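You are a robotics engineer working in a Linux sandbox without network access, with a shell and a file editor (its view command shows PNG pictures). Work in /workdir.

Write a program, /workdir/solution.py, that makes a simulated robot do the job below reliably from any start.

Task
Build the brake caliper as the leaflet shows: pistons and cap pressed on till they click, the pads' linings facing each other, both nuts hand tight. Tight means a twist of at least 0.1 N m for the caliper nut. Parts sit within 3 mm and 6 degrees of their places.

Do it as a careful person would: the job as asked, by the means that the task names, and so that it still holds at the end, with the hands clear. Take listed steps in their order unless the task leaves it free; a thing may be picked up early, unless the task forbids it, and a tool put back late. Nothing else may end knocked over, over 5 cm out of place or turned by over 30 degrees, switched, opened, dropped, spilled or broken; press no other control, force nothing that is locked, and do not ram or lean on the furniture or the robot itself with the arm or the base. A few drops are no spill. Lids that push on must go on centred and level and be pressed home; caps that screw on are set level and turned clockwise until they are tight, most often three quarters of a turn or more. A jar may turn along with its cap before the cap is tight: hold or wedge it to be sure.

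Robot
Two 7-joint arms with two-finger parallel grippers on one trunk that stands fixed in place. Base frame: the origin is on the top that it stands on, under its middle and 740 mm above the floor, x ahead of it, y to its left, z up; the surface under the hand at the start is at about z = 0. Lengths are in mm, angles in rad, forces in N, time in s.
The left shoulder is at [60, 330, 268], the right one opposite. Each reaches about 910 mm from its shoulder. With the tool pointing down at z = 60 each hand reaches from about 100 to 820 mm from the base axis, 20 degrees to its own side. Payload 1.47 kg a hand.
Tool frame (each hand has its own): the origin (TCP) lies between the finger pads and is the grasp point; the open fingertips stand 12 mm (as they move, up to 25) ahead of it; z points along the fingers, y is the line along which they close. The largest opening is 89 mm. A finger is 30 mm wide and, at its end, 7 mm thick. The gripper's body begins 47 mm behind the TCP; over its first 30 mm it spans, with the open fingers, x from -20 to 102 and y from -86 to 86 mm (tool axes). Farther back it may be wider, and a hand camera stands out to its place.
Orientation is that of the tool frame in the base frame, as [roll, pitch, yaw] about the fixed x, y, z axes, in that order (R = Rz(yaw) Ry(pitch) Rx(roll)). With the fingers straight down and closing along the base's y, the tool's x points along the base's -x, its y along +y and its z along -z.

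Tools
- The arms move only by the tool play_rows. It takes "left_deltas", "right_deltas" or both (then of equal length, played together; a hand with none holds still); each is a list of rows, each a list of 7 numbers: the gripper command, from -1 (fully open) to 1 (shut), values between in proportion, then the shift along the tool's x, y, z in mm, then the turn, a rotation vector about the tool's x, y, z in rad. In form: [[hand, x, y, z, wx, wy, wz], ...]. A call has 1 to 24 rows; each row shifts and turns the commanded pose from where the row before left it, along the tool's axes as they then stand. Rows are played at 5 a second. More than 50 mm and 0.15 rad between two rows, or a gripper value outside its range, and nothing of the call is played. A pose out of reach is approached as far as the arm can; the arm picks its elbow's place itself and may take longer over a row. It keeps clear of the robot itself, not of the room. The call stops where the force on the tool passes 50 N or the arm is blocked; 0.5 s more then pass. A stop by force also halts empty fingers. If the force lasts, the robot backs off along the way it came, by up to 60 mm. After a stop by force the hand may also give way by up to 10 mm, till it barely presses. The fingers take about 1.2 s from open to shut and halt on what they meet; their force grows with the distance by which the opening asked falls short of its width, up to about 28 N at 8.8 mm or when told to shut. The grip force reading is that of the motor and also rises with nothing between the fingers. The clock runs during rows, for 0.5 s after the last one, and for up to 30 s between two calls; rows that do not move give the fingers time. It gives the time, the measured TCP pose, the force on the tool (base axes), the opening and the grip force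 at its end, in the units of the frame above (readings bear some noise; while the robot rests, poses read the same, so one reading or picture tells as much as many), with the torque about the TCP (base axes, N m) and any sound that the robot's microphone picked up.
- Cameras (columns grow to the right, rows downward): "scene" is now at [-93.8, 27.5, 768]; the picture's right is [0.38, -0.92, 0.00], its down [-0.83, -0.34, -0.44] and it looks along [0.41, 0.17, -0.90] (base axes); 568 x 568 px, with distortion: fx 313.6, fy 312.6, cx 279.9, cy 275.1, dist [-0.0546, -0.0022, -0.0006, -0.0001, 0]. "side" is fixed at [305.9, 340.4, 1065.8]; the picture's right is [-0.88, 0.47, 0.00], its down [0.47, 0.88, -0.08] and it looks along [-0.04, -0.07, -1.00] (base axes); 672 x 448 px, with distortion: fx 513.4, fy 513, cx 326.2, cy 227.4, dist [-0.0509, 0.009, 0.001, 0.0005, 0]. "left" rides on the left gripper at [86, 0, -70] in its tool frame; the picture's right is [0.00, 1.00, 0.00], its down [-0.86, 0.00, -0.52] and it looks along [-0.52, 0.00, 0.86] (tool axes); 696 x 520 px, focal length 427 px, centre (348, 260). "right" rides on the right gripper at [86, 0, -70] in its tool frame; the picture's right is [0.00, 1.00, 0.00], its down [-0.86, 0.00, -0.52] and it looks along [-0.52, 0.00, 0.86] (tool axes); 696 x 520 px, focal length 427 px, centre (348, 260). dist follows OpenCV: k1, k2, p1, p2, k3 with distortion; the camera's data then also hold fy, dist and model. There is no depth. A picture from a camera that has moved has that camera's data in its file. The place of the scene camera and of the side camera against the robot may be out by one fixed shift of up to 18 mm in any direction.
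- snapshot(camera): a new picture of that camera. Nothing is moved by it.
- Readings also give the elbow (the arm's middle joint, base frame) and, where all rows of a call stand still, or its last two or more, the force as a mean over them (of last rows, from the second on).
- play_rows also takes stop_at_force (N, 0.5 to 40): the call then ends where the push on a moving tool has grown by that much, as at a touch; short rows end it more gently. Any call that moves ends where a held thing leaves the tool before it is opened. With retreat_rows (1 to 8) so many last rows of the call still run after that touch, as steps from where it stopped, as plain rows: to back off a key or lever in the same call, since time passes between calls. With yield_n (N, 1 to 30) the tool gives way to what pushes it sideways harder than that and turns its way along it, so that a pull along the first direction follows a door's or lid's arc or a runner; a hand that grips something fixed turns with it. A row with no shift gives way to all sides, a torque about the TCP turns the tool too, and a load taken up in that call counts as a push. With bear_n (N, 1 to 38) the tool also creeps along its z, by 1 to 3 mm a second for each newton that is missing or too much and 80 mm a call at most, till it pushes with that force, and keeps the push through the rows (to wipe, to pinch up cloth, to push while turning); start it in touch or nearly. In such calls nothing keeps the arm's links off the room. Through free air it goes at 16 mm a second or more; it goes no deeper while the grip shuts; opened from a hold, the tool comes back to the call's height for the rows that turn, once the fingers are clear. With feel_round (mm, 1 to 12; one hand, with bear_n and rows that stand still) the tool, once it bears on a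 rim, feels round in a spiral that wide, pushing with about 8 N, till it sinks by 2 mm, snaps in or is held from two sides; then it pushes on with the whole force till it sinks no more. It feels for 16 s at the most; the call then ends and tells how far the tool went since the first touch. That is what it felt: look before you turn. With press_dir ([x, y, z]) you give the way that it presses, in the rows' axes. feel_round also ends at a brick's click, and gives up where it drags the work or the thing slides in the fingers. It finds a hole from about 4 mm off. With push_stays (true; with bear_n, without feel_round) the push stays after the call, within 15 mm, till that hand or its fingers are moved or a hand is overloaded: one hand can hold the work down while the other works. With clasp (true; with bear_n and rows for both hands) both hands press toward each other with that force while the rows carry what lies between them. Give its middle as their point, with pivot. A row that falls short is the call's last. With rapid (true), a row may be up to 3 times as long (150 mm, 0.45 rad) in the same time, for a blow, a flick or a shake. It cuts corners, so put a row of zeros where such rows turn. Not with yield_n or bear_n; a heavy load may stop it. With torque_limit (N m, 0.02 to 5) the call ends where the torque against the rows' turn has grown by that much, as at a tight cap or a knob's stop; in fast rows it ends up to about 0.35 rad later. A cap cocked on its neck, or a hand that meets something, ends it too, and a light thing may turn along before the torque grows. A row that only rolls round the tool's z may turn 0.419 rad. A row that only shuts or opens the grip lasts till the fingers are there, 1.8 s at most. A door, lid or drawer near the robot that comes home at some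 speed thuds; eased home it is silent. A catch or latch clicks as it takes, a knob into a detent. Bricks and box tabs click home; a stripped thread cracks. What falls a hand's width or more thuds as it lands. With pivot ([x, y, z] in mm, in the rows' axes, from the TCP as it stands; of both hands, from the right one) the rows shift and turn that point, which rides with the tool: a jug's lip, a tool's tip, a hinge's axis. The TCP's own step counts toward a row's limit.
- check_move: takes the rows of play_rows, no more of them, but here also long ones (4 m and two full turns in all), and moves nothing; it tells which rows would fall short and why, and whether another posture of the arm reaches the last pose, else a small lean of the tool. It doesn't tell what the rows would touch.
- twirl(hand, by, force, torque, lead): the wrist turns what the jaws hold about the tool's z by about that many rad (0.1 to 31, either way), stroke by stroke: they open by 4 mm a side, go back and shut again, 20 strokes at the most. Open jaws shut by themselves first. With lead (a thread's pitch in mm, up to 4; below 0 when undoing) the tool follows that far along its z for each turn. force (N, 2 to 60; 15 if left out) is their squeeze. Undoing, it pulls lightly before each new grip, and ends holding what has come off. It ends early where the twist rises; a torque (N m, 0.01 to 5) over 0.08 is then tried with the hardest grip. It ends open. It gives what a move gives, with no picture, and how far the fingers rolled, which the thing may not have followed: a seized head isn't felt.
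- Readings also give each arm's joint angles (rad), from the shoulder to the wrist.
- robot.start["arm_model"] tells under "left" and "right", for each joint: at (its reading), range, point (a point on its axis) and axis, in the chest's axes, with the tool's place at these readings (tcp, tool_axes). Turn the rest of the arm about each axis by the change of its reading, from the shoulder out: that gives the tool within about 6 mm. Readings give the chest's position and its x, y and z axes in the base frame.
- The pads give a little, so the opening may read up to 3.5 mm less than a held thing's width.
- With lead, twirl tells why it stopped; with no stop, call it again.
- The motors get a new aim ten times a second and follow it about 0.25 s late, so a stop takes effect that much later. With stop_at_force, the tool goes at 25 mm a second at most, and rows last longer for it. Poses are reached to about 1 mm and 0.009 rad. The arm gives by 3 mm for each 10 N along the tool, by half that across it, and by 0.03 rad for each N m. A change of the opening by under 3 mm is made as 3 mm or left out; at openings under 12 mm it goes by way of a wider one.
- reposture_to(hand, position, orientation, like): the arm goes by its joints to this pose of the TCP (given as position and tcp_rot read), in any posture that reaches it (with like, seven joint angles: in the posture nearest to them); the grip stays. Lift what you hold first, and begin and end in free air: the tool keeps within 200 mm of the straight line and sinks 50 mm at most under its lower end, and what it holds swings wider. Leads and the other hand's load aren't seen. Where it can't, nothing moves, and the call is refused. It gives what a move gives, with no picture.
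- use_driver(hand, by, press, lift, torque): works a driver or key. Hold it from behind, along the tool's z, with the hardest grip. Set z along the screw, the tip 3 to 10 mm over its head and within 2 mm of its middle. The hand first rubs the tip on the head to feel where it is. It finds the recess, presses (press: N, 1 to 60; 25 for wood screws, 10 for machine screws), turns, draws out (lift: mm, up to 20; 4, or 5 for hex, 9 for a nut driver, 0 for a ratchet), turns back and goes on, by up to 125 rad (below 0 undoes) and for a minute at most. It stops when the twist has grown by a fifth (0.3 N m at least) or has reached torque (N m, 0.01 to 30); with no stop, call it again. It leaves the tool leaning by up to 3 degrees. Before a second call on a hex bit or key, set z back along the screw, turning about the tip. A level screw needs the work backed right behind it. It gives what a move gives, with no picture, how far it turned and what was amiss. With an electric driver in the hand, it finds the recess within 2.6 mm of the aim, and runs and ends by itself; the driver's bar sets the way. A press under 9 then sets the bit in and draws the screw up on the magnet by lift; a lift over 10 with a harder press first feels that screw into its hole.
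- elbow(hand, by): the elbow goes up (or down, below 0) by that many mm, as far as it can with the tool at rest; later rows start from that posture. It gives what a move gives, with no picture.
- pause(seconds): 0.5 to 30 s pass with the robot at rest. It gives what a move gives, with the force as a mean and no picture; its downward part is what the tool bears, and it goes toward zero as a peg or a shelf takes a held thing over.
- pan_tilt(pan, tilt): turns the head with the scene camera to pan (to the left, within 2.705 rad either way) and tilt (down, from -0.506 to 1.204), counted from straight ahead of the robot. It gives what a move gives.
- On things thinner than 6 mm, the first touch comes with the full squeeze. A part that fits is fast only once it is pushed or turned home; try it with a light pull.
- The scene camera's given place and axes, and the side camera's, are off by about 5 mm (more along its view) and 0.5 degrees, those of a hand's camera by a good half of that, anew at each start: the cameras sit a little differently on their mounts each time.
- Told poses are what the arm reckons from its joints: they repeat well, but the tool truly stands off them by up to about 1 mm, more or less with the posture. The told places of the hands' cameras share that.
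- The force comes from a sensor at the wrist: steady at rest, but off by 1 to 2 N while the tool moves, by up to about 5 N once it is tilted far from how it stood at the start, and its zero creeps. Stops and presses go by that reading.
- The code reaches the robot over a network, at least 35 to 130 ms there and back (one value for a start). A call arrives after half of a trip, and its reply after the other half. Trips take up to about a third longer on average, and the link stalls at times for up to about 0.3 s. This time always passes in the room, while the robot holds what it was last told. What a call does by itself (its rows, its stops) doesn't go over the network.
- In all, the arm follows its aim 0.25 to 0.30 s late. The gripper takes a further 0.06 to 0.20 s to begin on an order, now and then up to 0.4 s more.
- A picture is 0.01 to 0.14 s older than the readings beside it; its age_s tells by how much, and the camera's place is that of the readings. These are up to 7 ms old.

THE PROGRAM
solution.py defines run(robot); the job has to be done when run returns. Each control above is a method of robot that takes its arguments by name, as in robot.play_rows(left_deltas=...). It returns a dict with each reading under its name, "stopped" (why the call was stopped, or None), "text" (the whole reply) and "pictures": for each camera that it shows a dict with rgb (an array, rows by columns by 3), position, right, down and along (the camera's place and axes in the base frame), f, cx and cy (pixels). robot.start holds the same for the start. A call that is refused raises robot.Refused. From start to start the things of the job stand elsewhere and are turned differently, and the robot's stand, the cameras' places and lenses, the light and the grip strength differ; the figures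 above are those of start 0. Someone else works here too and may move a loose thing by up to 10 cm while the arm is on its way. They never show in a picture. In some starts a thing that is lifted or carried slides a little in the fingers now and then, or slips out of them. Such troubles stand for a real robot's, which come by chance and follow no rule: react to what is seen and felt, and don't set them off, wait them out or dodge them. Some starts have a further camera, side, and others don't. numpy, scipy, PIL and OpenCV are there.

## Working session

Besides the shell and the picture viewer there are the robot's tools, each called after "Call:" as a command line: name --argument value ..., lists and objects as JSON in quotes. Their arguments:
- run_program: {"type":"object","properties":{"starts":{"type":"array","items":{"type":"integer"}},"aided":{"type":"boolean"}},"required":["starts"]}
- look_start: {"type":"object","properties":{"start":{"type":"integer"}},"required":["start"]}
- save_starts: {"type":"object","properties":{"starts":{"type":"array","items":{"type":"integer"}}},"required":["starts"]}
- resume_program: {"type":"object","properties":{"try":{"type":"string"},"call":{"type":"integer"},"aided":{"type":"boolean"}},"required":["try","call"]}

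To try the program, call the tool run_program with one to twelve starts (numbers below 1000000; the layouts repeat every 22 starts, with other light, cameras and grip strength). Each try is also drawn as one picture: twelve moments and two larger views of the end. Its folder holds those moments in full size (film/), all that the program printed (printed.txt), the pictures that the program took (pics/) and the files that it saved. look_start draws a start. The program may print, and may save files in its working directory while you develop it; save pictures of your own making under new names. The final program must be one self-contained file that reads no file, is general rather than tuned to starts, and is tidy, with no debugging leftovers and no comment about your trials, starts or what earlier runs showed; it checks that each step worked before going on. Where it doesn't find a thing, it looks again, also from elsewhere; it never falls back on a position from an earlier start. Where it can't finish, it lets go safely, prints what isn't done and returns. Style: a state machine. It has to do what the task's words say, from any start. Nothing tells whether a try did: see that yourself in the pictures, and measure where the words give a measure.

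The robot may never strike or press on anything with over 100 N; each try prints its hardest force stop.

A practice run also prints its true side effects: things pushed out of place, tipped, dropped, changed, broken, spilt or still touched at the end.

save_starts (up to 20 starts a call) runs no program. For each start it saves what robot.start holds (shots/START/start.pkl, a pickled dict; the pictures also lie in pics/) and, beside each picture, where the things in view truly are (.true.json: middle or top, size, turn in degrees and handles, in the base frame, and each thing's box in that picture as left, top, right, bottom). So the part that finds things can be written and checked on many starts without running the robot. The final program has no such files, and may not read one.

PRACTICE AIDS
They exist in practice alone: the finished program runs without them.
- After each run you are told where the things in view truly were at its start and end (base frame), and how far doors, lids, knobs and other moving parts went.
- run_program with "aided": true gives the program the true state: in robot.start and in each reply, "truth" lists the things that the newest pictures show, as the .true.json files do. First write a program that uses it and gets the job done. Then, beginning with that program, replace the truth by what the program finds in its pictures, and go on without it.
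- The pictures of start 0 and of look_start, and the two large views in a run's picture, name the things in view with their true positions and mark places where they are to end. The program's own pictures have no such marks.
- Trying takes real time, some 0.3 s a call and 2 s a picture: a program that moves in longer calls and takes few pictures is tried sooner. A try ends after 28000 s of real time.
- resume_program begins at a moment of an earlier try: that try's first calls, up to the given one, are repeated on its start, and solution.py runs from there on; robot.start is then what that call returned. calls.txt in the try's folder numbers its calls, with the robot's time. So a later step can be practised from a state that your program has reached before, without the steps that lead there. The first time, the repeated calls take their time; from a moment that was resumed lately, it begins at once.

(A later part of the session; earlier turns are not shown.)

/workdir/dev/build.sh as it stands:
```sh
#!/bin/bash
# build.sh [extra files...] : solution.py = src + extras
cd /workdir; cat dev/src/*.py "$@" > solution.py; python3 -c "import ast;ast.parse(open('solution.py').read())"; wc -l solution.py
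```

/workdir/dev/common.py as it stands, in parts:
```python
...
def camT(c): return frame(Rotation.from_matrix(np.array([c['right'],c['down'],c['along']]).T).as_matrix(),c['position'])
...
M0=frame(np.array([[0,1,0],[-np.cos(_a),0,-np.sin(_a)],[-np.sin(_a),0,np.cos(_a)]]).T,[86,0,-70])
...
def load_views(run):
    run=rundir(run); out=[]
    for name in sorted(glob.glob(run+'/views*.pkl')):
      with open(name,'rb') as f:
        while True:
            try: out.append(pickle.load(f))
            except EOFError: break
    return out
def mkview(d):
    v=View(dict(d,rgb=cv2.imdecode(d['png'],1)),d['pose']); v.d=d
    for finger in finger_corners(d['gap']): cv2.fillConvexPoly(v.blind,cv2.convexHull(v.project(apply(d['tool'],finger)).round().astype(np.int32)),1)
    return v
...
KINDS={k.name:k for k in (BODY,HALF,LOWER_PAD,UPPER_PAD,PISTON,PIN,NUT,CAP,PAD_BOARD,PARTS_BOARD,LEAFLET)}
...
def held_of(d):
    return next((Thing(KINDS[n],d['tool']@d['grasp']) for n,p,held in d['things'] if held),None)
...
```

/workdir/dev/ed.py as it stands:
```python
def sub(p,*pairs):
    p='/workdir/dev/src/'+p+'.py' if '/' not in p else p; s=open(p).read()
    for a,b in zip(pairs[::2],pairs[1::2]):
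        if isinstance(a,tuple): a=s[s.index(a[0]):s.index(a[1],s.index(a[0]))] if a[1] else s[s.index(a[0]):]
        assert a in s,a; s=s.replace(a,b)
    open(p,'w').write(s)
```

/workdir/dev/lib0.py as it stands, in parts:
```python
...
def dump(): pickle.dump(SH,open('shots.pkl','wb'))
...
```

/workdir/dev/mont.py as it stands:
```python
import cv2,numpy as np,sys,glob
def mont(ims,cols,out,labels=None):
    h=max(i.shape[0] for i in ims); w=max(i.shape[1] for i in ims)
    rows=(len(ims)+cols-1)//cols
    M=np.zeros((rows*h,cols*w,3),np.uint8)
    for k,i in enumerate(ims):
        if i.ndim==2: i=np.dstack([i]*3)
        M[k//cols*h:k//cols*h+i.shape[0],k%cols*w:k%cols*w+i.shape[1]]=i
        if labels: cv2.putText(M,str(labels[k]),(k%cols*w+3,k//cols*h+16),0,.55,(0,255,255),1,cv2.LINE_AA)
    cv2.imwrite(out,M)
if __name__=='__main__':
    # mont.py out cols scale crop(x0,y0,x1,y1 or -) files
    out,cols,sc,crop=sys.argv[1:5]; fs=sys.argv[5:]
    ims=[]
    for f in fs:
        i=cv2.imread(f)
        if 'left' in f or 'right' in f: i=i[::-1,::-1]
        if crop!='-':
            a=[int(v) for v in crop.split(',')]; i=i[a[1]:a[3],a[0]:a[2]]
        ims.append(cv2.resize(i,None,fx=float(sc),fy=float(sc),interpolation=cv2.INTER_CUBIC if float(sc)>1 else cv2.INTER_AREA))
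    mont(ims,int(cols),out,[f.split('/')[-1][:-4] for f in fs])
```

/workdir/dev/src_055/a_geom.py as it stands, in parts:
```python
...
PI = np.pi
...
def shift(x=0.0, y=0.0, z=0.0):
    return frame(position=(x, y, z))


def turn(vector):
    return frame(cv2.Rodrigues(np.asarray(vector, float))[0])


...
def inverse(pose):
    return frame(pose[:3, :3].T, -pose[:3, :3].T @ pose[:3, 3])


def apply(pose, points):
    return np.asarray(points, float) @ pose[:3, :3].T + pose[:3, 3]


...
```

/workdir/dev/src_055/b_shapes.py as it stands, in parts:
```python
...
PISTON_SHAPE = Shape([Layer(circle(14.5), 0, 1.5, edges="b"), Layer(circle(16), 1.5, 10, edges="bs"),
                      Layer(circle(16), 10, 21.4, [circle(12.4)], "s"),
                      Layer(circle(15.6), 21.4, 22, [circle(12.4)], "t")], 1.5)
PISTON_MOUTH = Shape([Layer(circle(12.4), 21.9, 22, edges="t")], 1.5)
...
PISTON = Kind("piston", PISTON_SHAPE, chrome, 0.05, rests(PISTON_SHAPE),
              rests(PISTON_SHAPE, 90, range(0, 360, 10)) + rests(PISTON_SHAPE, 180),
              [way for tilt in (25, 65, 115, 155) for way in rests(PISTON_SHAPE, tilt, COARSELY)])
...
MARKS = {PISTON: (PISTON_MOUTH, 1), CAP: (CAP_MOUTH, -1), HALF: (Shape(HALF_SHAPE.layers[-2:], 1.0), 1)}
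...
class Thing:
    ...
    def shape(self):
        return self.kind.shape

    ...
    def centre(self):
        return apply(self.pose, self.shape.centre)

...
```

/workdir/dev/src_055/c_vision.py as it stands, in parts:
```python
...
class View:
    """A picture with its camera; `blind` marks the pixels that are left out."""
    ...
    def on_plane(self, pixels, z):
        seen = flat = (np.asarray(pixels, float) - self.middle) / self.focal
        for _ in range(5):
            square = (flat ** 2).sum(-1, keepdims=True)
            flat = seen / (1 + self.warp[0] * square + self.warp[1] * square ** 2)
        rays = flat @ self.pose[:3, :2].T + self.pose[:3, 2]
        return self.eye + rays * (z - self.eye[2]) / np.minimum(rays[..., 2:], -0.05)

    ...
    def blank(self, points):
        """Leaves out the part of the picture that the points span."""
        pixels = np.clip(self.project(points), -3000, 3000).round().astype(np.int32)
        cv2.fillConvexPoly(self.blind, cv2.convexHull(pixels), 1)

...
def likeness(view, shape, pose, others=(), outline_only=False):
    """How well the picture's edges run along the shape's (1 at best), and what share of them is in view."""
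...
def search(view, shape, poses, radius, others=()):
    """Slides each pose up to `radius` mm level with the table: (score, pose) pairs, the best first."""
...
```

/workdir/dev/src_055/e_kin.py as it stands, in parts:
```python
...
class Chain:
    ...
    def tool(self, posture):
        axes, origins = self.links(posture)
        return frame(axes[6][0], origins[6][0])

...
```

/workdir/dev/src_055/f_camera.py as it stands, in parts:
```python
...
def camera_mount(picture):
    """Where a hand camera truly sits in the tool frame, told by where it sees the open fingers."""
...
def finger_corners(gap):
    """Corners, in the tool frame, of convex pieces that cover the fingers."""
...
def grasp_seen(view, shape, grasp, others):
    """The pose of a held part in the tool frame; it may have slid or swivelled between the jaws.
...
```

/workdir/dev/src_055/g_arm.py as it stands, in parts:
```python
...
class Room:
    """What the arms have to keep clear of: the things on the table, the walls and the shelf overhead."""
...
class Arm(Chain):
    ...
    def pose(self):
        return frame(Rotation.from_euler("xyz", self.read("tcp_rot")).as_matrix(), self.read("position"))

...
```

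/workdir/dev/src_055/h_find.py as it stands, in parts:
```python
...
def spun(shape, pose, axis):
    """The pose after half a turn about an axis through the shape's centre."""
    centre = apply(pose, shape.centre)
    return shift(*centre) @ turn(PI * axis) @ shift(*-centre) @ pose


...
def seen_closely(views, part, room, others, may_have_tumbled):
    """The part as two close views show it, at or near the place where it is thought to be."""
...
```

```bash
cd /workdir/dev; cat > t_mouth.py <<'E'
from common import *
from PIL import Image
_M={}
def pic(run,n):
    f=glob.glob(f'{run}/pics/{n:03d}_[lr]*.png')[0]; h=f.split('_')[-1][:-4]
    def P(f): return dict(json.load(open(f[:-4]+'.json')),rgb=np.array(Image.open(f).convert('RGB')))
    if (run,h) not in _M: _M[run,h]=camera_mount(P(f'{run}/pics/000_{h}.png'))
    p=P(f); tool=camT(p)@inverse(M0); v=View(p,tool@_M[run,h]); v.tool=tool
    for fg in finger_corners(88.8): v.blank(apply(tool,fg))
    return v
if __name__=='__main__':
    run='/workdir/runs/055_start464'; V=[pic(run,177),pic(run,182)]
    c=V[0].on_plane((348,260),11); print(c)
    room=Room(); room.things=[]
    _pd=pinned_down
    def pinned_down(views,kind,poses,others=()):
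        t=_pd(views,kind,poses,others)
        print(t.centre,round(t.pose[2,2],2),round(t.score,2),[round(likeness(v,PISTON_MOUTH,t.pose)[0],2) for v in views]); return t
    import common; common.pinned_down=pinned_down
    for way in (PISTON.upright[0],PISTON.fallen[-1]):
        r=seen_closely(V,Thing(PISTON,shift(*c[:2])@way),room,[],True); print('->',r.centre,r.pose[2,2],r.score)
E
python3 t_mouth.py; sed -n 70,120p dbg.py
```

```text
[247.46 286.58  11.  ]
[247.27 286.13  18.24] 1.0 0.55 [0.54, 0.53]
[245.46 284.8   17.97] 1.0 0.51 [0.27, 0.5]
[246.87 284.41  11.16] 1.0 0.53 [0.3, 0.47]
[245.19 286.61  11.94] 1.0 0.53 [0.32, 0.14]
[246.13 286.14  11.13] -1.0 0.8 [0.63, 0.52]
[246.16 286.12  11.36] -1.0 0.77 [0.68, 0.61]
[247.31 285.8   16.96] 1.0 0.55 [0.52, 0.5]
[245.74 286.01  13.01] -1.0 0.77 [0.51, 0.62]
[245.43 286.12  10.26] -1.0 0.73 [0.69, 0.72]
[247.38 284.1   11.16] 0.99 0.54 [0.31, 0.47]
[248.38 284.75  13.28] -0.92 0.72 [0.57, 0.88]
[248.39 284.94  12.87] -0.93 0.73 [0.54, 0.86]
[247.93 283.    12.09] -0.91 0.69 [0.56, 0.77]
[245.08 283.72  12.87] -0.92 0.66 [0.41, 0.23]
[247.65 284.01  12.57] -0.91 0.7 [0.52, 0.74]
[247.1  283.17  12.86] -0.93 0.69 [0.64, 0.59]
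-> [247.27 286.13  18.24] 0.9974427027521907 0.5536649947250813
[246.59 286.2   10.33] -1.0 0.75 [0.61, 0.65]
[245.9  285.24  11.3 ] -1.0 0.72 [0.63, 0.75]
[245.29 286.37  11.72] -1.0 0.74 [0.72, 0.74]
[244.86 287.1   13.64] -1.0 0.67 [0.69, 0.7]
[246.13 286.14  11.13] -1.0 0.8 [0.63, 0.52]
[246.16 286.12  11.36] -1.0 0.77 [0.68, 0.61]
[247.31 285.8   16.96] 1.0 0.55 [0.52, 0.5]
[245.74 286.01  13.01] -1.0 0.77 [0.51, 0.62]
[245.43 286.12  10.26] -1.0 0.73 [0.69, 0.72]
[247.38 284.1   11.16] 0.99 0.54 [0.31, 0.47]
[248.38 284.75  13.28] -0.92 0.72 [0.57, 0.88]
[248.39 284.94  12.87] -0.93 0.73 [0.54, 0.86]
[247.93 283.    12.09] -0.91 0.69 [0.56, 0.77]
[245.08 283.72  12.87] -0.92 0.66 [0.41, 0.23]
[247.65 284.01  12.57] -0.91 0.7 [0.52, 0.74]
[247.1  283.17  12.86] -0.93 0.69 [0.64, 0.59]
-> [247.31 285.8   16.96] 0.9980523184159085 0.5457829586309315
    _wrap(Job, 'rummage', lambda r, p, t, j, *a: log('   rummage cpu', t, j.room.things[-1].centre, j.room.things[-1].pose[2, 2], j.room.things[-1].score))
    _pd = pinned_down
    def pinned_down(views, kind, poses, others=()): return _pd(views, kind, list(poses), others)
    def _dump(j):
        with open('picks.pkl', 'ab') as f:
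            pickle.dump(dict(t=j.rig.reading['time_s'], things=[(t.kind.name, t.pose, t.score, t is j.part, t in j.fitted, [(l.outline, l.z0, l.z1) for l in t.shape.layers] if t.kind.name == 'cloth' else None) for t in j.room.things],
                             walls=(j.room.back, j.room.right), done=sum(s.done for s in j.steps), q=[a.posture for a in j.rig.arms], refused=[a.refused for a in j.rig.arms]), f)
    _wrap(Job, 'pick', lambda *a: None, _dump)
```

```bash
cd /workdir/dev; nproc; cat > t_mouth2.py <<'E'
from t_mouth import *
import common, re
from multiprocessing import Pool
cv2.setNumThreads(1)
def jobs():
    out=[]
    for run in sorted(glob.glob('/workdir/runs/0[2-5]*')):
        if not glob.glob(run+'/views*.pkl') or not os.path.exists(run+'/log.txt'): continue
        vs=[]; n={'piston':0,'cap':0}
        for line in open(run+'/log.txt'):
            vs+=[int(x) for x in re.findall(r'\bv(\d+) ',line)]
            m=re.search(r'== inspect (piston|cap) cpu\d+ \[(.*?)\] tilt ([\d.]+)',line)
            if m:
                c=np.array(m[2].split(),float); tilt=float(m[3]); n[m[1]]+=1
                usual=tilt<5 and (abs(c[2]-20)<2 or m[1]=='cap')
                if not usual or (n[m[1]]==1 and int(run.split('/')[-1][:3]) in (37,41,46)): out.append((run,m[1],vs[-2:],c,tilt))
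    R='/workdir/runs/055_start464'
    out+=[(R,'piston',p,None,t) for p,t in (((177,182),180),((694,697),180),((723,727),90),((774,777),0),((117,120),0))]
    return out
def work(j):
    run,name,ids,c,tilt=j; kind=KINDS[name]
    try:
        if c is None: V=[pic(run,i) for i in ids]; c=V[0].on_plane((348,260),11)
        else: A=load_views(run); V=[mkview(A[i]) for i in ids]
    except Exception as e: return j,None
    room=Room(); room.things=[]; base=c[2]-kind.shape.centre[2] if tilt<20 or tilt>160 else 0
    room.floor=lambda k,p: max(base,0)
    rec=[]; mark=MARKS[kind][0]
    def pd(views,kind,poses,others=()):
        t=pinned_down(views,kind,poses,others); o=spun(kind.shape,t.pose,t.pose[:3,0])
        rec.append((t.score,t.pose[2,2],t.centre[2]-c[2],*[np.mean([likeness(v,mark,p)[0] for v in views]) for p in (t.pose,o)])); return t
    common.pinned_down=pd
    seen_closely(V,Thing(kind,shift(*c[:2],base)@kind.upright[0]),room,[],True)
    return j,np.array(rec)
if __name__=='__main__':
    J=jobs(); print(len(J),flush=True)
    with Pool(os.cpu_count()) as p: R=p.map(work,J,1)
    pickle.dump(R,open('mouth.pkl','wb'))
E
time OMP_NUM_THREADS=1 OPENBLAS_NUM_THREADS=1 timeout 560 python3 t_mouth2.py
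```

```text
2
115
real	1m44.812s
user	3m20.893s
sys	0m3.113s
```

```bash
cd /workdir/dev; cat > t_mouth3.py <<'E'
import pickle, numpy as np
np.set_printoptions(precision=2,suppress=True,linewidth=200)
R=[r for r in pickle.load(open('mouth.pkl','rb')) if r[1] is not None]
rules={'old':lambda s,m,o,up,dn: s+up*np.where(m>.4,.3,-.1),
       'graded':lambda s,m,o,up,dn: s+up*np.interp(m,(.3,.8),(-.1,.3)),
       'sym':lambda s,m,o,up,dn: s+up*np.where(m>.4,.3,-.1)+dn*np.where(o<.3,.3,0),
       'small':lambda s,m,o,up,dn: s+up*np.where(m>.4,.12,-.1)}
for name,side in (('piston',1),('cap',-1)):
  print(name); common=[]
  for j,a in R:
    if j[1]!=name: continue
    s,z,dz,m,o=a.T; up,dn=side*z>.7,side*z<-.7
    cls=np.round(z/1.4); true=np.round(np.cos(np.radians(j[4]))/1.4)
    out=[]
    for k,f in rules.items():
        v=f(s,m,o,up,dn); out.append(v[cls==true].max(initial=0)-v[cls!=true].max(initial=0))
    b=lambda mask: a[mask][s[mask].argmax()][[0,2,3,4]] if mask.any() else np.zeros(4)
    if true==1: common.append([*out,*b(cls==1),*b(cls==-1),b(cls==0)[0]])
    if min(out)<(.2 if name=='piston' else .03) or true==-1: print(j[0][-12:],j[2],int(true),np.array(out),'up',b(cls==1),'dn',b(cls==-1),'side',b(cls==0)[:1])
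  c=np.array(common); print(len(c)); print(np.percentile(c,(0,10,50,90,100),axis=0))
E
python3 t_mouth3.py
```

```text
piston
030_start304 [14, 15] 1 [0.37 0.37 0.37 0.19] up [0.8  1.34 0.92 0.44] dn [0.73 2.79 0.4  0.6 ] side [0.42]
030_start309 [28, 29] 1 [0.27 0.2  0.27 0.09] up [0.64 4.87 0.7  0.18] dn [0.67 0.01 0.12 0.52] side [0.]
030_start309 [44, 45] 1 [0.34 0.31 0.34 0.16] up [ 0.78 -0.83  0.76  0.36] dn [  0.74 -11.45   0.29   0.5 ] side [0.]
030_start309 [68, 69] 1 [0.37 0.35 0.37 0.19] up [ 0.76 -0.03  0.76  0.39] dn [  0.69 -14.15   0.72   0.55] side [0.]
031_start333 [6, 7] 1 [0.36 0.36 0.36 0.18] up [0.92 0.07 0.9  0.68] dn [0.86 2.11 0.59 0.67] side [0.]
037_start401 [10, 11] 1 [0.38 0.38 0.38 0.2 ] up [0.91 0.01 0.91 0.42] dn [0.84 1.85 0.4  0.71] side [0.44]
037_start402 [6, 7] 1 [0.37 0.37 0.37 0.19] up [0.87 0.29 0.8  0.62] dn [0.8  2.3  0.5  0.74] side [0.]
037_start404 [6, 7] 1 [0.38 0.27 0.38 0.2 ] up [ 0.84 -0.02  0.66  0.12] dn [0.76 3.91 0.31 0.33] side [0.]
037_start405 [6, 7] 1 [0.34 0.34 0.34 0.16] up [ 0.93 -1.62  0.87  0.69] dn [ 0.88 -0.13  0.71  0.74] side [0.]
037_start406 [6, 7] 1 [0.37 0.37 0.37 0.19] up [0.92 0.08 0.88 0.62] dn [0.85 0.73 0.57 0.81] side [0.]
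037_start407 [6, 7] 1 [0.38 0.38 0.38 0.2 ] up [0.92 0.31 0.88 0.61] dn [0.84 2.48 0.69 0.43] side [0.]
037_start410 [6, 7] 1 [0.35 0.35 0.35 0.17] up [0.91 0.22 0.89 0.67] dn [0.86 1.85 0.61 0.7 ] side [0.]
037_start410 [23, 24] 1 [0.34 0.25 0.34 0.16] up [0.68 0.21 0.69 0.23] dn [0.64 1.25 0.22 0.72] side [0.4]
041_start412 [6, 7] 1 [0.36 0.34 0.36 0.18] up [ 0.87 -0.23  0.77  0.58] dn [0.81 1.44 0.66 0.7 ] side [0.]
041_start412 [26, 27] -1 [0.04 0.29 0.34 0.22] up [0.5  4.74 0.34 0.51] dn [0.77 0.98 0.64 0.06] side [0.]
041_start412 [58, 59] 1 [-0.09 -0.09 -0.32 -0.09] up [ 0.21 -1.05  0.2   0.41] dn [ 0.13 11.04  0.32  0.12] side [0.2]
041_start414 [6, 7] 1 [0.34 0.34 0.34 0.16] up [0.92 0.67 0.93 0.65] dn [0.88 1.12 0.43 0.94] side [0.]
041_start416 [6, 7] 1 [0.32 0.22 0.09 0.14] up [ 0.82 -1.87  0.67  0.54] dn [0.8  4.74 0.65 0.46] side [0.]
041_start418 [6, 7] 1 [0.38 0.38 0.38 0.2 ] up [0.91 0.27 0.87 0.59] dn [0.83 2.66 0.51 0.81] side [0.]
041_start420 [6, 7] 1 [0.34 0.34 0.34 0.16] up [0.84 0.05 0.8  0.53] dn [0.8 0.1 0.5 0.8] side [0.]
041_start422 [6, 7] 1 [0.37 0.37 0.37 0.19] up [0.91 0.1  0.94 0.36] dn [0.83 1.2  0.44 0.73] side [0.]
042_start412 [35, 36] -1 [0.   0.29 0.3  0.18] up [ 0.51 -1.94  0.26  0.2 ] dn [0.74 0.   0.21 0.07] side [0.]
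042_start412 [79, 80] -1 [-0.25 -0.16  0.05 -0.07] up [0.72 1.   0.69 0.72] dn [0.77 0.11 0.76 0.21] side [0.41]
042_start412 [109, 110] -1 [-0.2  -0.05  0.1  -0.02] up [ 0.66 -2.12  0.61  0.45] dn [ 0.76 -1.97  0.46  0.17] side [0.59]
042_start412 [119, 120] -1 [0.27 0.27 0.56 0.27] up [0.53 2.37 0.3  0.21] dn [0.79 0.92 0.77 0.32] side [0.52]
042_start431 [74, 75] -1 [-0.06  0.22  0.24  0.12] up [ 0.56 -2.49  0.33  0.42] dn [0.71 0.01 0.45 0.19] side [0.39]
042_start431 [104, 105] -1 [0.25 0.25 0.55 0.25] up [ 0.63 -0.83  0.29  0.62] dn [0.8  0.01 0.63 0.27] side [0.55]
042_start431 [114, 115] 0 [ 0.1  0.1 -0.2  0.1] up [ 0.31 -7.28  0.36  0.49] dn [ 0.34 -1.61  0.28  0.27] side [0.44]
042_start432 [33, 34] 0 [0.08 0.32 0.06 0.26] up [0.36 2.02 0.44 0.24] dn [ 0.38 -0.14  0.38  0.24] side [0.74]
042_start433 [23, 24] 1 [0.3  0.3  0.3  0.12] up [ 0.84 -0.14  0.82  0.5 ] dn [ 0.84 -0.75  0.59  0.8 ] side [0.]
042_start433 [49, 50] -1 [0.38 0.31 0.68 0.38] up [ 0.48 -0.02  0.38  0.45] dn [ 0.76 -0.01  0.53  0.09] side [0.37]
042_start433 [53, 54] 0 [0.19 0.41 0.12 0.37] up [0.41 0.67 0.43 0.4 ] dn [ 0.49 -3.1   0.12  0.34] side [0.9]
042_start434 [23, 24] 1 [0.36 0.36 0.36 0.18] up [0.9  0.01 0.94 0.56] dn [0.85 1.22 0.54 0.74] side [0.47]
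042_start434 [32, 33] -1 [0.31 0.3  0.61 0.31] up [ 0.65 -1.8   0.31  0.43] dn [ 0.86 -0.    0.41  0.14] side [0.]
042_start434 [36, 37] 0 [0.05 0.33 0.03 0.23] up [ 0.41 -5.5   0.39  0.29] dn [ 0.42 -3.21  0.33  0.22] side [0.75]
042_start434 [40, 41] 1 [0.32 0.32 0.32 0.14] up [ 0.85 -0.08  0.86  0.36] dn [0.84 0.99 0.32 0.59] side [0.41]
043_start412 [43, 44] 0 [0.08 0.27 0.08 0.26] up [ 0.5  -5.7   0.54  0.09] dn [ 0.49 -4.24  0.32  0.32] side [0.88]
043_start412 [47, 48] 1 [0.35 0.35 0.35 0.17] up [0.8  0.07 0.85 0.41] dn [0.75 1.78 0.39 0.8 ] side [0.38]
043_start432 [32, 33] -1 [0.08 0.35 0.38 0.26] up [0.53 1.15 0.24 0.5 ] dn [ 0.87 -0.1   0.63  0.04] side [0.]
043_start432 [40, 41] 1 [0.31 0.31 0.31 0.13] up [ 0.84 -0.01  0.83  0.44] dn [0.83 1.3  0.44 0.54] side [0.48]
043_start433 [82, 83] 0 [-0.23  0.   -0.3  -0.05] up [ 0.54 -8.63  0.5   0.33] dn [ 0.61 -2.74  0.25  0.12] side [0.61]
043_start434 [32, 33] -1 [0.09 0.33 0.39 0.27] up [ 0.56 -1.88  0.15  0.21] dn [ 0.79 -0.01  0.18  0.05] side [0.28]
043_start434 [36, 37] 0 [0.08 0.36 0.06 0.26] up [ 0.41 -6.28  0.4   0.29] dn [ 0.42 -4.32  0.23  0.18] side [0.79]
043_start434 [40, 41] 1 [0.37 0.37 0.32 0.19] up [0.83 0.02 0.9  0.38] dn [0.76 1.12 0.31 0.67] side [0.37]
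043_start435 [24, 25] 1 [0.36 0.36 0.36 0.18] up [ 0.85 -0.01  0.82  0.35] dn [0.78 1.94 0.43 0.75] side [0.]
043_start435 [33, 34] 1 [0.37 0.15 0.37 0.19] up [0.8  0.03 0.53 0.06] dn [0.74 1.96 0.77 0.44] side [0.]
043_start436 [15, 16] 1 [0.34 0.34 0.34 0.16] up [0.88 0.01 0.95 0.47] dn [0.84 1.01 0.45 0.78] side [0.61]
043_start436 [40, 41] -1 [0.43 0.43 0.73 0.43] up [ 0.52 -1.35  0.24  0.47] dn [ 0.9  -0.    0.13  0.06] side [0.46]
043_start436 [44, 45] 0 [0.25 0.47 0.17 0.43] up [ 0.42 -0.99  0.51  0.4 ] dn [ 0.5  -0.83  0.11  0.3 ] side [0.97]
043_start436 [61, 62] 0 [0.06 0.31 0.01 0.24] up [ 0.46 -0.54  0.47  0.45] dn [ 0.51 -4.02  0.29  0.27] side [0.82]
052_start453 [32, 33] 1 [0.3  0.3  0.3  0.12] up [0.87 0.15 0.84 0.58] dn [0.86 4.89 0.64 0.74] side [0.]
052_start458 [46, 47] 1 [0.36 0.36 0.36 0.18] up [ 0.85 -0.04  0.95  0.42] dn [0.79 1.5  0.4  0.75] side [0.43]
055_start464 (177, 182) -1 [-0.06  0.16  0.24  0.12] up [0.55 7.24 0.53 0.52] dn [0.8  0.13 0.57 0.21] side [0.]
055_start464 (694, 697) -1 [0.27 0.27 0.57 0.27] up [ 0.6  -1.27  0.3   0.48] dn [0.78 0.28 0.5  0.07] side [0.]
055_start464 (723, 727) 0 [0.18 0.38 0.15 0.36] up [ 0.5  -0.83  0.55  0.46] dn [ 0.56 -1.28  0.54  0.32] side [0.98]
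055_start464 (117, 120) 1 [0.36 0.36 0.36 0.18] up [0.85 9.81 0.95 0.58] dn [ 0.78 10.67  0.64  0.79] side [0.44]
59
[[ -0.09  -0.09  -0.32  -0.09   0.21  -1.87   0.2    0.06   0.13 -14.15   0.12   0.12   0.  ]
 [  0.32   0.3    0.3    0.14   0.78  -0.21   0.74   0.2    0.69  -0.25   0.24   0.46   0.  ]
 [  0.38   0.37   0.37   0.2    0.87   0.01   0.89   0.41   0.79   1.32   0.45   0.71   0.  ]
 [  0.43   0.43   0.41   0.25   0.92   0.45   0.95   0.62   0.85   3.37   0.66   0.83   0.44]
 [  0.47   0.47   0.45   0.29   0.94   9.81   0.98   0.69   0.88  11.04   0.77   0.94   0.61]]
cap
037_start401 [78, 79] 1 [0.02 0.02 0.32 0.02] up [ 0.83 -0.09  0.22  0.21] dn [ 0.91 -1.65  0.25  0.33] side [0.59]
037_start402 [73, 74] 1 [-0.3   0.   -0.3  -0.12] up [0.94 0.01 0.21 0.38] dn [ 0.95 -1.54  0.41  0.5 ] side [0.59]
037_start411 [90, 91] 1 [0.02 0.02 0.32 0.02] up [ 0.86 -0.02  0.29  0.25] dn [ 0.94 -1.58  0.2   0.58] side [0.61]
041_start417 [73, 74] 1 [0.06 0.03 0.36 0.06] up [0.63 0.04 0.12 0.17] dn [ 0.67 -1.8   0.34  0.11] side [0.48]
041_start422 [78, 79] 1 [-0.31  0.01 -0.01 -0.13] up [0.94 0.03 0.14 0.12] dn [ 0.95 -1.5   0.4   0.07] side [0.56]
042_start432 [177, 178] 0 [-0.26  0.04 -0.26 -0.08] up [ 0.64 -4.96  0.41  0.38] dn [ 0.67 -4.33  0.39  0.43] side [0.7]
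042_start432 [181, 182] -1 [0.37 0.37 0.37 0.19] up [0.79 2.34 0.53 0.78] dn [0.85 0.02 0.83 0.44] side [0.51]
042_start432 [185, 186] 0 [ 0.01  0.01 -0.29  0.01] up [0.54 2.46 0.35 0.22] dn [0.56 0.76 0.21 0.35] side [0.54]
042_start432 [189, 190] 0 [ 0.23  0.23 -0.01  0.23] up [ 0.58 -1.55  0.34  0.43] dn [ 0.6  -4.7   0.2   0.44] side [0.82]
042_start432 [193, 194] -1 [0.37 0.35 0.37 0.19] up [0.78 2.14 0.36 0.61] dn [0.85 0.1  0.77 0.42] side [0.46]
042_start432 [202, 203] -1 [0.37 0.25 0.37 0.19] up [0.78 1.56 0.18 0.56] dn [ 0.84 -0.02  0.65  0.21] side [0.56]
042_start432 [206, 207] -1 [0.32 0.32 0.32 0.14] up [0.89 1.58 0.29 0.81] dn [ 0.91 -0.01  0.91  0.39] side [0.67]
042_start432 [210, 211] 0 [-0.03  0.28 -0.03  0.15] up [ 0.59 -2.87  0.75  0.41] dn [ 0.64 -4.61  0.33  0.26] side [0.9]
23
[[-0.31  0.   -0.3  -0.13  0.63 -0.17  0.09  0.07  0.67 -1.86  0.13  0.07  0.48]
 [ 0.02  0.02  0.09  0.02  0.81 -0.08  0.12  0.12  0.83 -1.76  0.18  0.11  0.51]
 [ 0.09  0.06  0.38  0.09  0.91 -0.    0.25  0.23  0.93 -1.56  0.26  0.45  0.56]
 [ 0.1   0.1   0.4   0.1   0.95  1.08  0.69  0.34  0.96 -0.76  0.37  0.62  0.6 ]
 [ 0.11  0.11  0.41  0.11  0.97  3.04  0.74  0.39  0.97  0.23  0.41  0.71  0.67]]
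```

```bash
cd /workdir/dev; cat > t_mouth4.py <<'E'
import pickle, numpy as np, itertools
np.set_printoptions(precision=2,suppress=True,linewidth=220)
R=[r for r in pickle.load(open('mouth.pkl','rb')) if r[1] is not None and r[1][:,0].max()>.62]
def margins(f):
    o={}
    for j,a in R:
        side=1 if j[1]=='piston' else -1; s,z,dz,m,ot=a.T; up,dn=side*z>.7,side*z<-.7
        cls=np.round(z/1.4); true=np.round(np.cos(np.radians(j[4]))/1.4); v=f(s,m,ot,up,dn)
        o.setdefault((j[1],int(true)),[]).append(v[cls==true].max(initial=0)-v[cls!=true].max(initial=0))
    return o
def rep(n,o): print(n,*[f'{k[0][0]}{k[1]}({len(v)}){np.sort(v)[:3]}' for k,v in sorted(o.items())])
rep('old',margins(lambda s,m,o,up,dn: s+up*np.where(m>.4,.3,-.1)))
res=[]
for lo,hi,a,b in itertools.product((.3,.4,.5),(.7,.8,.9),(-.1,-.15,-.2),(.1,.15,.2,.3)):
    o=margins(lambda s,m,o,up,dn: s+up*np.interp(m,(lo,hi),(a,b)))
    res.append((sum(np.exp(-np.array(v)/.06).clip(0,3).sum() for v in o.values()),(lo,hi,a,b),o))
for c,n,o in sorted(res,key=lambda r:r[0])[:8]: rep((round(c,1),n),o)
E
python3 t_mouth4.py; grep -h "== inspect .*half" ../runs/0[3-5]*/log.txt | awk '{for(i=1;i<=NF;i++) if($i=="tilt") print int($(i+1)/20)*20}' | sort -n | uniq -c
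```

```text
old c-1(4)[0.32 0.37 0.37] c0(3)[-0.26 -0.03  0.23] c1(23)[-0.31 -0.3   0.02] p-1(14)[-0.25 -0.2  -0.06] p0(9)[0.05 0.06 0.08] p1(58)[0.27 0.3  0.3 ]
(np.float64(5.9), (0.4, 0.9, -0.2, 0.3)) c-1(4)[0.12 0.25 0.31] c0(3)[0.06 0.23 0.31] c1(23)[0.12 0.12 0.13] p-1(14)[-0.04  0.09  0.25] p0(9)[0.31 0.33 0.36] p1(58)[-0.    0.08  0.1 ]
(np.float64(6.2), (0.4, 0.8, -0.2, 0.3)) c-1(4)[0.18 0.32 0.35] c0(3)[0.06 0.23 0.31] c1(23)[0.12 0.12 0.13] p-1(14)[-0.11  0.04  0.25] p0(9)[0.31 0.33 0.36] p1(58)[0.03 0.16 0.16]
(np.float64(6.3), (0.4, 0.8, -0.2, 0.2)) c-1(4)[0.12 0.22 0.25] c0(3)[0.06 0.23 0.31] c1(23)[0.12 0.12 0.13] p-1(14)[-0.04  0.09  0.25] p0(9)[0.31 0.33 0.36] p1(58)[-0.    0.08  0.1 ]
(np.float64(6.6), (0.3, 0.9, -0.2, 0.2)) c-1(4)[0.1  0.19 0.22] c0(3)[0.06 0.23 0.31] c1(23)[0.12 0.12 0.12] p-1(14)[-0.01  0.09  0.25] p0(9)[0.31 0.33 0.36] p1(58)[0.02 0.04 0.07]
(np.float64(6.8), (0.4, 0.7, -0.2, 0.2)) c-1(4)[0.2  0.22 0.27] c0(3)[0.06 0.23 0.31] c1(23)[0.12 0.12 0.13] p-1(14)[-0.13  0.02  0.25] p0(9)[0.31 0.33 0.34] p1(58)[0.05 0.17 0.19]
(np.float64(6.8), (0.3, 0.9, -0.2, 0.3)) c-1(4)[0.16 0.27 0.32] c0(3)[0.06 0.23 0.31] c1(23)[0.1  0.11 0.12] p-1(14)[-0.07  0.04  0.25] p0(9)[0.31 0.33 0.36] p1(58)[0.06 0.11 0.13]
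(np.float64(7.0), (0.3, 0.8, -0.2, 0.2)) c-1(4)[0.15 0.22 0.25] c0(3)[0.06 0.23 0.31] c1(23)[0.1  0.11 0.12] p-1(14)[-0.06  0.05  0.25] p0(9)[0.31 0.33 0.36] p1(58)[0.05 0.1  0.12]
(np.float64(7.0), (0.3, 0.8, -0.2, 0.15)) c-1(4)[0.11 0.17 0.21] c0(3)[0.06 0.23 0.31] c1(23)[0.12 0.12 0.12] p-1(14)[-0.02  0.08  0.25] p0(9)[0.31 0.33 0.36] p1(58)[0.03 0.06 0.09]
     82 0
      2 20
      8 140
      4 160
```

```bash
cd /workdir/dev; cp mouth.pkl mouth_a.pkl; cat > t_mouth5.py <<'E'
from t_mouth2 import *
import t_mouth2
def jobs2():
    out=[]
    for run in sorted(glob.glob('/workdir/runs/0[3-5]*')):
        if not glob.glob(run+'/views*.pkl') or not os.path.exists(run+'/log.txt'):
            if run.split('/')[-1][:3] in('049','055'):
                ns=sorted(int(os.path.basename(f).split('_')[0]) for f in glob.glob(run+'/pics/*_[lr]*.png'))
                out.append((run,'piston',ns[8:10],None,0))
            continue
        vs=[]; n={'piston':0,'cap':0,'uter half':0}; r=int(run.split('/')[-1][:3])
        for line in open(run+'/log.txt'):
            vs+=[int(x) for x in re.findall(r'\bv(\d+) ',line)]
            m=re.search(r'== inspect (piston|uter half) cpu\d+ \[(.*?)\] tilt ([\d.]+)',line)
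            if m:
                c=np.array(m[2].split(),float); tilt=float(m[3]); n[m[1]]+=1
                if m[1]=='piston':
                    if tilt<5 and abs(c[2]-20)<2 and not(n['piston']==1 and r in(37,41,46)): out.append((run,'piston',vs[-2:],c,tilt))
                elif tilt>20 or r in (41,46): out.append((run,'outer half',vs[-2:],c,tilt))
    return out
def held(run):
    o=[]
    for d in load_views(run):
        h=held_of(d)
        if h and h.kind is PISTON: o.append((run[-12:],round(d['t']),round(likeness(View(dict(d,rgb=cv2.imdecode(d['png'],1)),d['pose']),PISTON_MOUTH,h.pose)[0],2),round(h.pose[2,2],2),round(d['grasp'][0,2],2)))
    return o
if __name__=='__main__':
    J=jobs2(); print(len(J),flush=True)
    with Pool(2) as p:
        H=[h for o in p.map(held,[r for r in sorted(glob.glob('/workdir/runs/0[3-5]*')) if glob.glob(r+'/views*.pkl')]) for h in o if h[3]>.95]
        print(len(H),np.percentile([h[2] for h in H],(0,1,5,25,50))); print(*[tuple(map(str,h)) for h in sorted(H,key=lambda h:h[2])[:12]],sep='\n',flush=True)
        for n in (208,211):
            v=pic('/workdir/runs/055_start464',n); v=View(v.picture,inverse(v.tool)@v.pose)
            g=grasp_seen(v,PISTON_SHAPE,shift(z=34.85)@turn(PI*X),[]); print(n,g[:3,3],likeness(v,PISTON_MOUTH,g),likeness(v,PISTON_SHAPE,g),flush=True)
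        R=p.map(work,J,1)
    pickle.dump(R+pickle.load(open('mouth_a.pkl','rb')),open('mouth.pkl','wb'))
E
time OMP_NUM_THREADS=1 OPENBLAS_NUM_THREADS=1 timeout 560 python3 t_mouth5.py; sed -i "s/side=1 if j\[1\]=='piston' else -1/side=-1 if j[1]=='cap' else 1/" t_mouth4.py; python3 t_mouth4.py
```

```text
150
292 [0.03 0.37 0.49 0.8  0.9 ]
('041_start421', '599', '0.03', '0.99', '-0.38')
('037_start404', '171', '0.24', '0.99', '-0.4')
('041_start421', '447', '0.37', '1.0', '-0.53')
('041_start421', '498', '0.37', '1.0', '-0.46')
('031_start338', '176', '0.39', '1.0', '-0.48')
('041_start421', '558', '0.39', '1.0', '-0.49')
('030_start309', '140', '0.4', '1.0', '-0.1')
('030_start309', '1384', '0.4', '0.99', '0.02')
('030_start309', '1387', '0.42', '1.0', '-0.01')
('030_start309', '1520', '0.43', '0.96', '-0.12')
('037_start404', '150', '0.43', '1.0', '-0.5')
('041_start421', '396', '0.44', '1.0', '-0.5')
208 [ 1.8  -0.04 39.48] (0.26382306259439353, np.float64(1.0)) (0.6600495181060229, np.float64(1.0))
211 [ 0.29 -0.04 40.57] (0.3174553940829262, np.float64(1.0)) (0.5608546750311554, np.float64(1.0))
old c-1(4)[0.32 0.37 0.37] c0(3)[-0.26 -0.03  0.23] c1(23)[-0.31 -0.3   0.02] o-1(3)[-0.25  0.64  0.67] o1(11)[0.24 0.24 0.3 ] p-1(14)[-0.25 -0.2  -0.06] p0(9)[0.05 0.06 0.08] p1(194)[0.27 0.29 0.3 ]
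(np.float64(9.7), (0.4, 0.8, -0.2, 0.3)) c-1(4)[0.18 0.32 0.35] c0(3)[0.06 0.23 0.31] c1(23)[0.12 0.12 0.13] o-1(3)[-0.25  0.74  0.77] o1(11)[0.19 0.21 0.3 ] p-1(14)[-0.11  0.04  0.25] p0(9)[0.31 0.33 0.36] p1(194)[0.03 0.16 0.16]
(np.float64(10.2), (0.4, 0.9, -0.2, 0.3)) c-1(4)[0.12 0.25 0.31] c0(3)[0.06 0.23 0.31] c1(23)[0.12 0.12 0.13] o-1(3)[-0.16  0.74  0.77] o1(11)[0.1  0.12 0.26] p-1(14)[-0.04  0.09  0.25] p0(9)[0.31 0.33 0.36] p1(194)[-0.    0.08  0.1 ]
(np.float64(10.6), (0.3, 0.8, -0.2, 0.3)) c-1(4)[0.22 0.32 0.35] c0(3)[0.06 0.23 0.31] c1(23)[0.08 0.09 0.12] o-1(3)[-0.25  0.74  0.77] o1(11)[0.2  0.22 0.3 ] p-1(14)[-0.14 -0.01  0.21] p0(9)[0.31 0.31 0.33] p1(194)[0.1  0.18 0.2 ]
(np.float64(10.8), (0.4, 0.7, -0.2, 0.3)) c-1(4)[0.28 0.32 0.37] c0(3)[0.06 0.23 0.31] c1(23)[0.12 0.12 0.13] o-1(3)[-0.25  0.74  0.77] o1(11)[0.24 0.24 0.3 ] p-1(14)[-0.23 -0.05  0.22] p0(9)[0.27 0.31 0.33] p1(194)[0.09 0.27 0.28]
(np.float64(10.8), (0.3, 0.9, -0.2, 0.3)) c-1(4)[0.16 0.27 0.32] c0(3)[0.06 0.23 0.31] c1(23)[0.1  0.11 0.12] o-1(3)[-0.18  0.74  0.77] o1(11)[0.12 0.14 0.26] p-1(14)[-0.07  0.04  0.25] p0(9)[0.31 0.33 0.36] p1(194)[0.06 0.11 0.13]
(np.float64(10.8), (0.5, 0.7, -0.2, 0.3)) c-1(4)[0.24 0.32 0.37] c0(3)[0.06 0.23 0.31] c1(23)[0.12 0.12 0.13] o-1(3)[-0.25  0.74  0.77] o1(11)[0.24 0.24 0.3 ] p-1(14)[-0.22  0.03  0.25] p0(9)[0.31 0.33 0.36] p1(194)[-0.04  0.25  0.27]
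(np.float64(11.3), (0.4, 0.8, -0.15, 0.3)) c-1(4)[0.2  0.32 0.35] c0(3)[0.06 0.23 0.31] c1(23)[0.07 0.07 0.08] o-1(3)[-0.25  0.69  0.72] o1(11)[0.2  0.21 0.3 ] p-1(14)[-0.12  0.01  0.24] p0(9)[0.31 0.33 0.33] p1(194)[0.07 0.17 0.18]
(np.float64(11.5), (0.4, 0.7, -0.2, 0.2)) c-1(4)[0.2  0.22 0.27] c0(3)[0.06 0.23 0.31] c1(23)[0.12 0.12 0.13] o-1(3)[-0.15  0.74  0.77] o1(11)[0.14 0.14 0.2 ] p-1(14)[-0.13  0.02  0.25] p0(9)[0.31 0.33 0.34] p1(194)[0.05 0.17 0.19]
real	2m43.948s
user	5m13.244s
sys	0m5.813s
```

```bash
cd /workdir/dev; python3 - <<'E'
from ed import sub
sub('h_find', '''        return thing.score + (0.3 if np.mean([likeness(view, mark, thing.pose, others)[0] for view in views]) > 0.4 else -0.1)''',
'''        clarity = np.mean([likeness(view, mark, thing.pose, others)[0] for view in views])
        return thing.score + np.interp(clarity, (0.4, 0.8), (-0.2, 0.3))''')
E
./build.sh; awk 'length>130' ../solution.py; diff ../solution.py solution_055.py; python3 t_mouth.py | grep -- '->'; cp ../solution.py solution_056.py; rm -rf src_056; cp -r src src_056
```

```text
2190 solution.py
1344,1345c1344
<         clarity = np.mean([likeness(view, mark, thing.pose, others)[0] for view in views])
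<         return thing.score + np.interp(clarity, (0.4, 0.8), (-0.2, 0.3))
---
>         return thing.score + (0.3 if np.mean([likeness(view, mark, thing.pose, others)[0] for view in views]) > 0.4 else -0.1)
-> [246.13 286.14  11.13] -0.9994327285551011 0.7966142907869483
-> [246.13 286.14  11.13] -0.9994327285551011 0.7966142907869483
```

Call:
run_program --starts '[464]'

```text
start 464: the program ran to its end; ended at 1377 s after 710 calls; force stops 0; side effects: none; picture: runs/056_start464/film.png
truly, at the start (base frame, mm): caliper body middle [219.0, 175.0, 60.0], turned 3.0 degrees; pad pin middle [175.0, 390.0, 32.0], turned -90.0 degrees; brake pad middle [271.0, 490.0, 23.0], turned -90.0 degrees; pad pin middle [175.0, 350.0, 32.0], turned -90.0 degrees; brake pad middle [271.0, 380.0, 23.0], turned 90.0 degrees; outer caliper half middle [144.0, -98.0, 27.0], turned 138.0 degrees; brake piston middle [215.0, 481.0, 20.0], turned 3.0 degrees; caliper nut middle [325.0, -2.0, 6.0], turned -113.0 degrees; brake piston middle [211.0, 386.0, 20.0], turned -103.0 degrees; caliper nut middle [213.0, 60.0, 15.0], turned -139.0 degrees; bleed nipple cap middle [188.0, -9.0, 16.0], turned 85.0 degrees; orange t-shirt middle [467.0, -48.0, 44.0], its own corners (two of the hem, then the upper outer ends) [[373.0, -56.0, 4.0], [477.0, -29.0, 2.0], [386.0, -177.0, 12.0], [398.0, 12.0, 1.0]], the middle of its top edge [577.0, -80.0, 5.0], 12% lying open; caliper parts board middle [225.0, -15.0, 9.0], turned -90.0 degrees; brake caliper leaflet middle [472.0, 314.0, 133.0], turned -100.0 degrees
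truly, at the end (base frame, mm): caliper body middle [219.0, 175.0, 60.0], turned 3.0 degrees; pad pin middle [193.0, 195.0, 61.0], turned 134.0 degrees; brake pad middle [219.0, 177.0, 65.0], turned 3.0 degrees; pad pin middle [244.0, 197.0, 61.0], turned -97.0 degrees; brake pad middle [220.0, 178.0, 74.0], turned -178.0 degrees; outer caliper half middle [220.0, 176.0, 102.0], turned -177.0 degrees; brake piston middle [201.0, 168.0, 49.0], turned -150.0 degrees; caliper nut middle [276.0, 178.0, 112.0], turned -112.0 degrees; brake piston middle [238.0, 170.0, 49.0], turned -109.0 degrees; caliper nut middle [162.0, 173.0, 112.0], turned -144.0 degrees; bleed nipple cap middle [220.0, 176.0, 119.0], turned 127.0 degrees; orange t-shirt middle [467.0, -48.0, 44.0], its own corners (two of the hem, then the upper outer ends) [[373.0, -56.0, 4.0], [477.0, -29.0, 2.0], [386.0, -177.0, 12.0], [398.0, 12.0, 1.0]], the middle of its top edge [577.0, -80.0, 5.0], 12% lying open
Setback: the outer half slipped out of the fingers
The caliper is built.
```

```bash
cd /workdir; cmp solution.py dev/solution_056.py && echo clean; ls runs | tail -3
```

```text
clean
055_start474
055_start475
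056_start464
```

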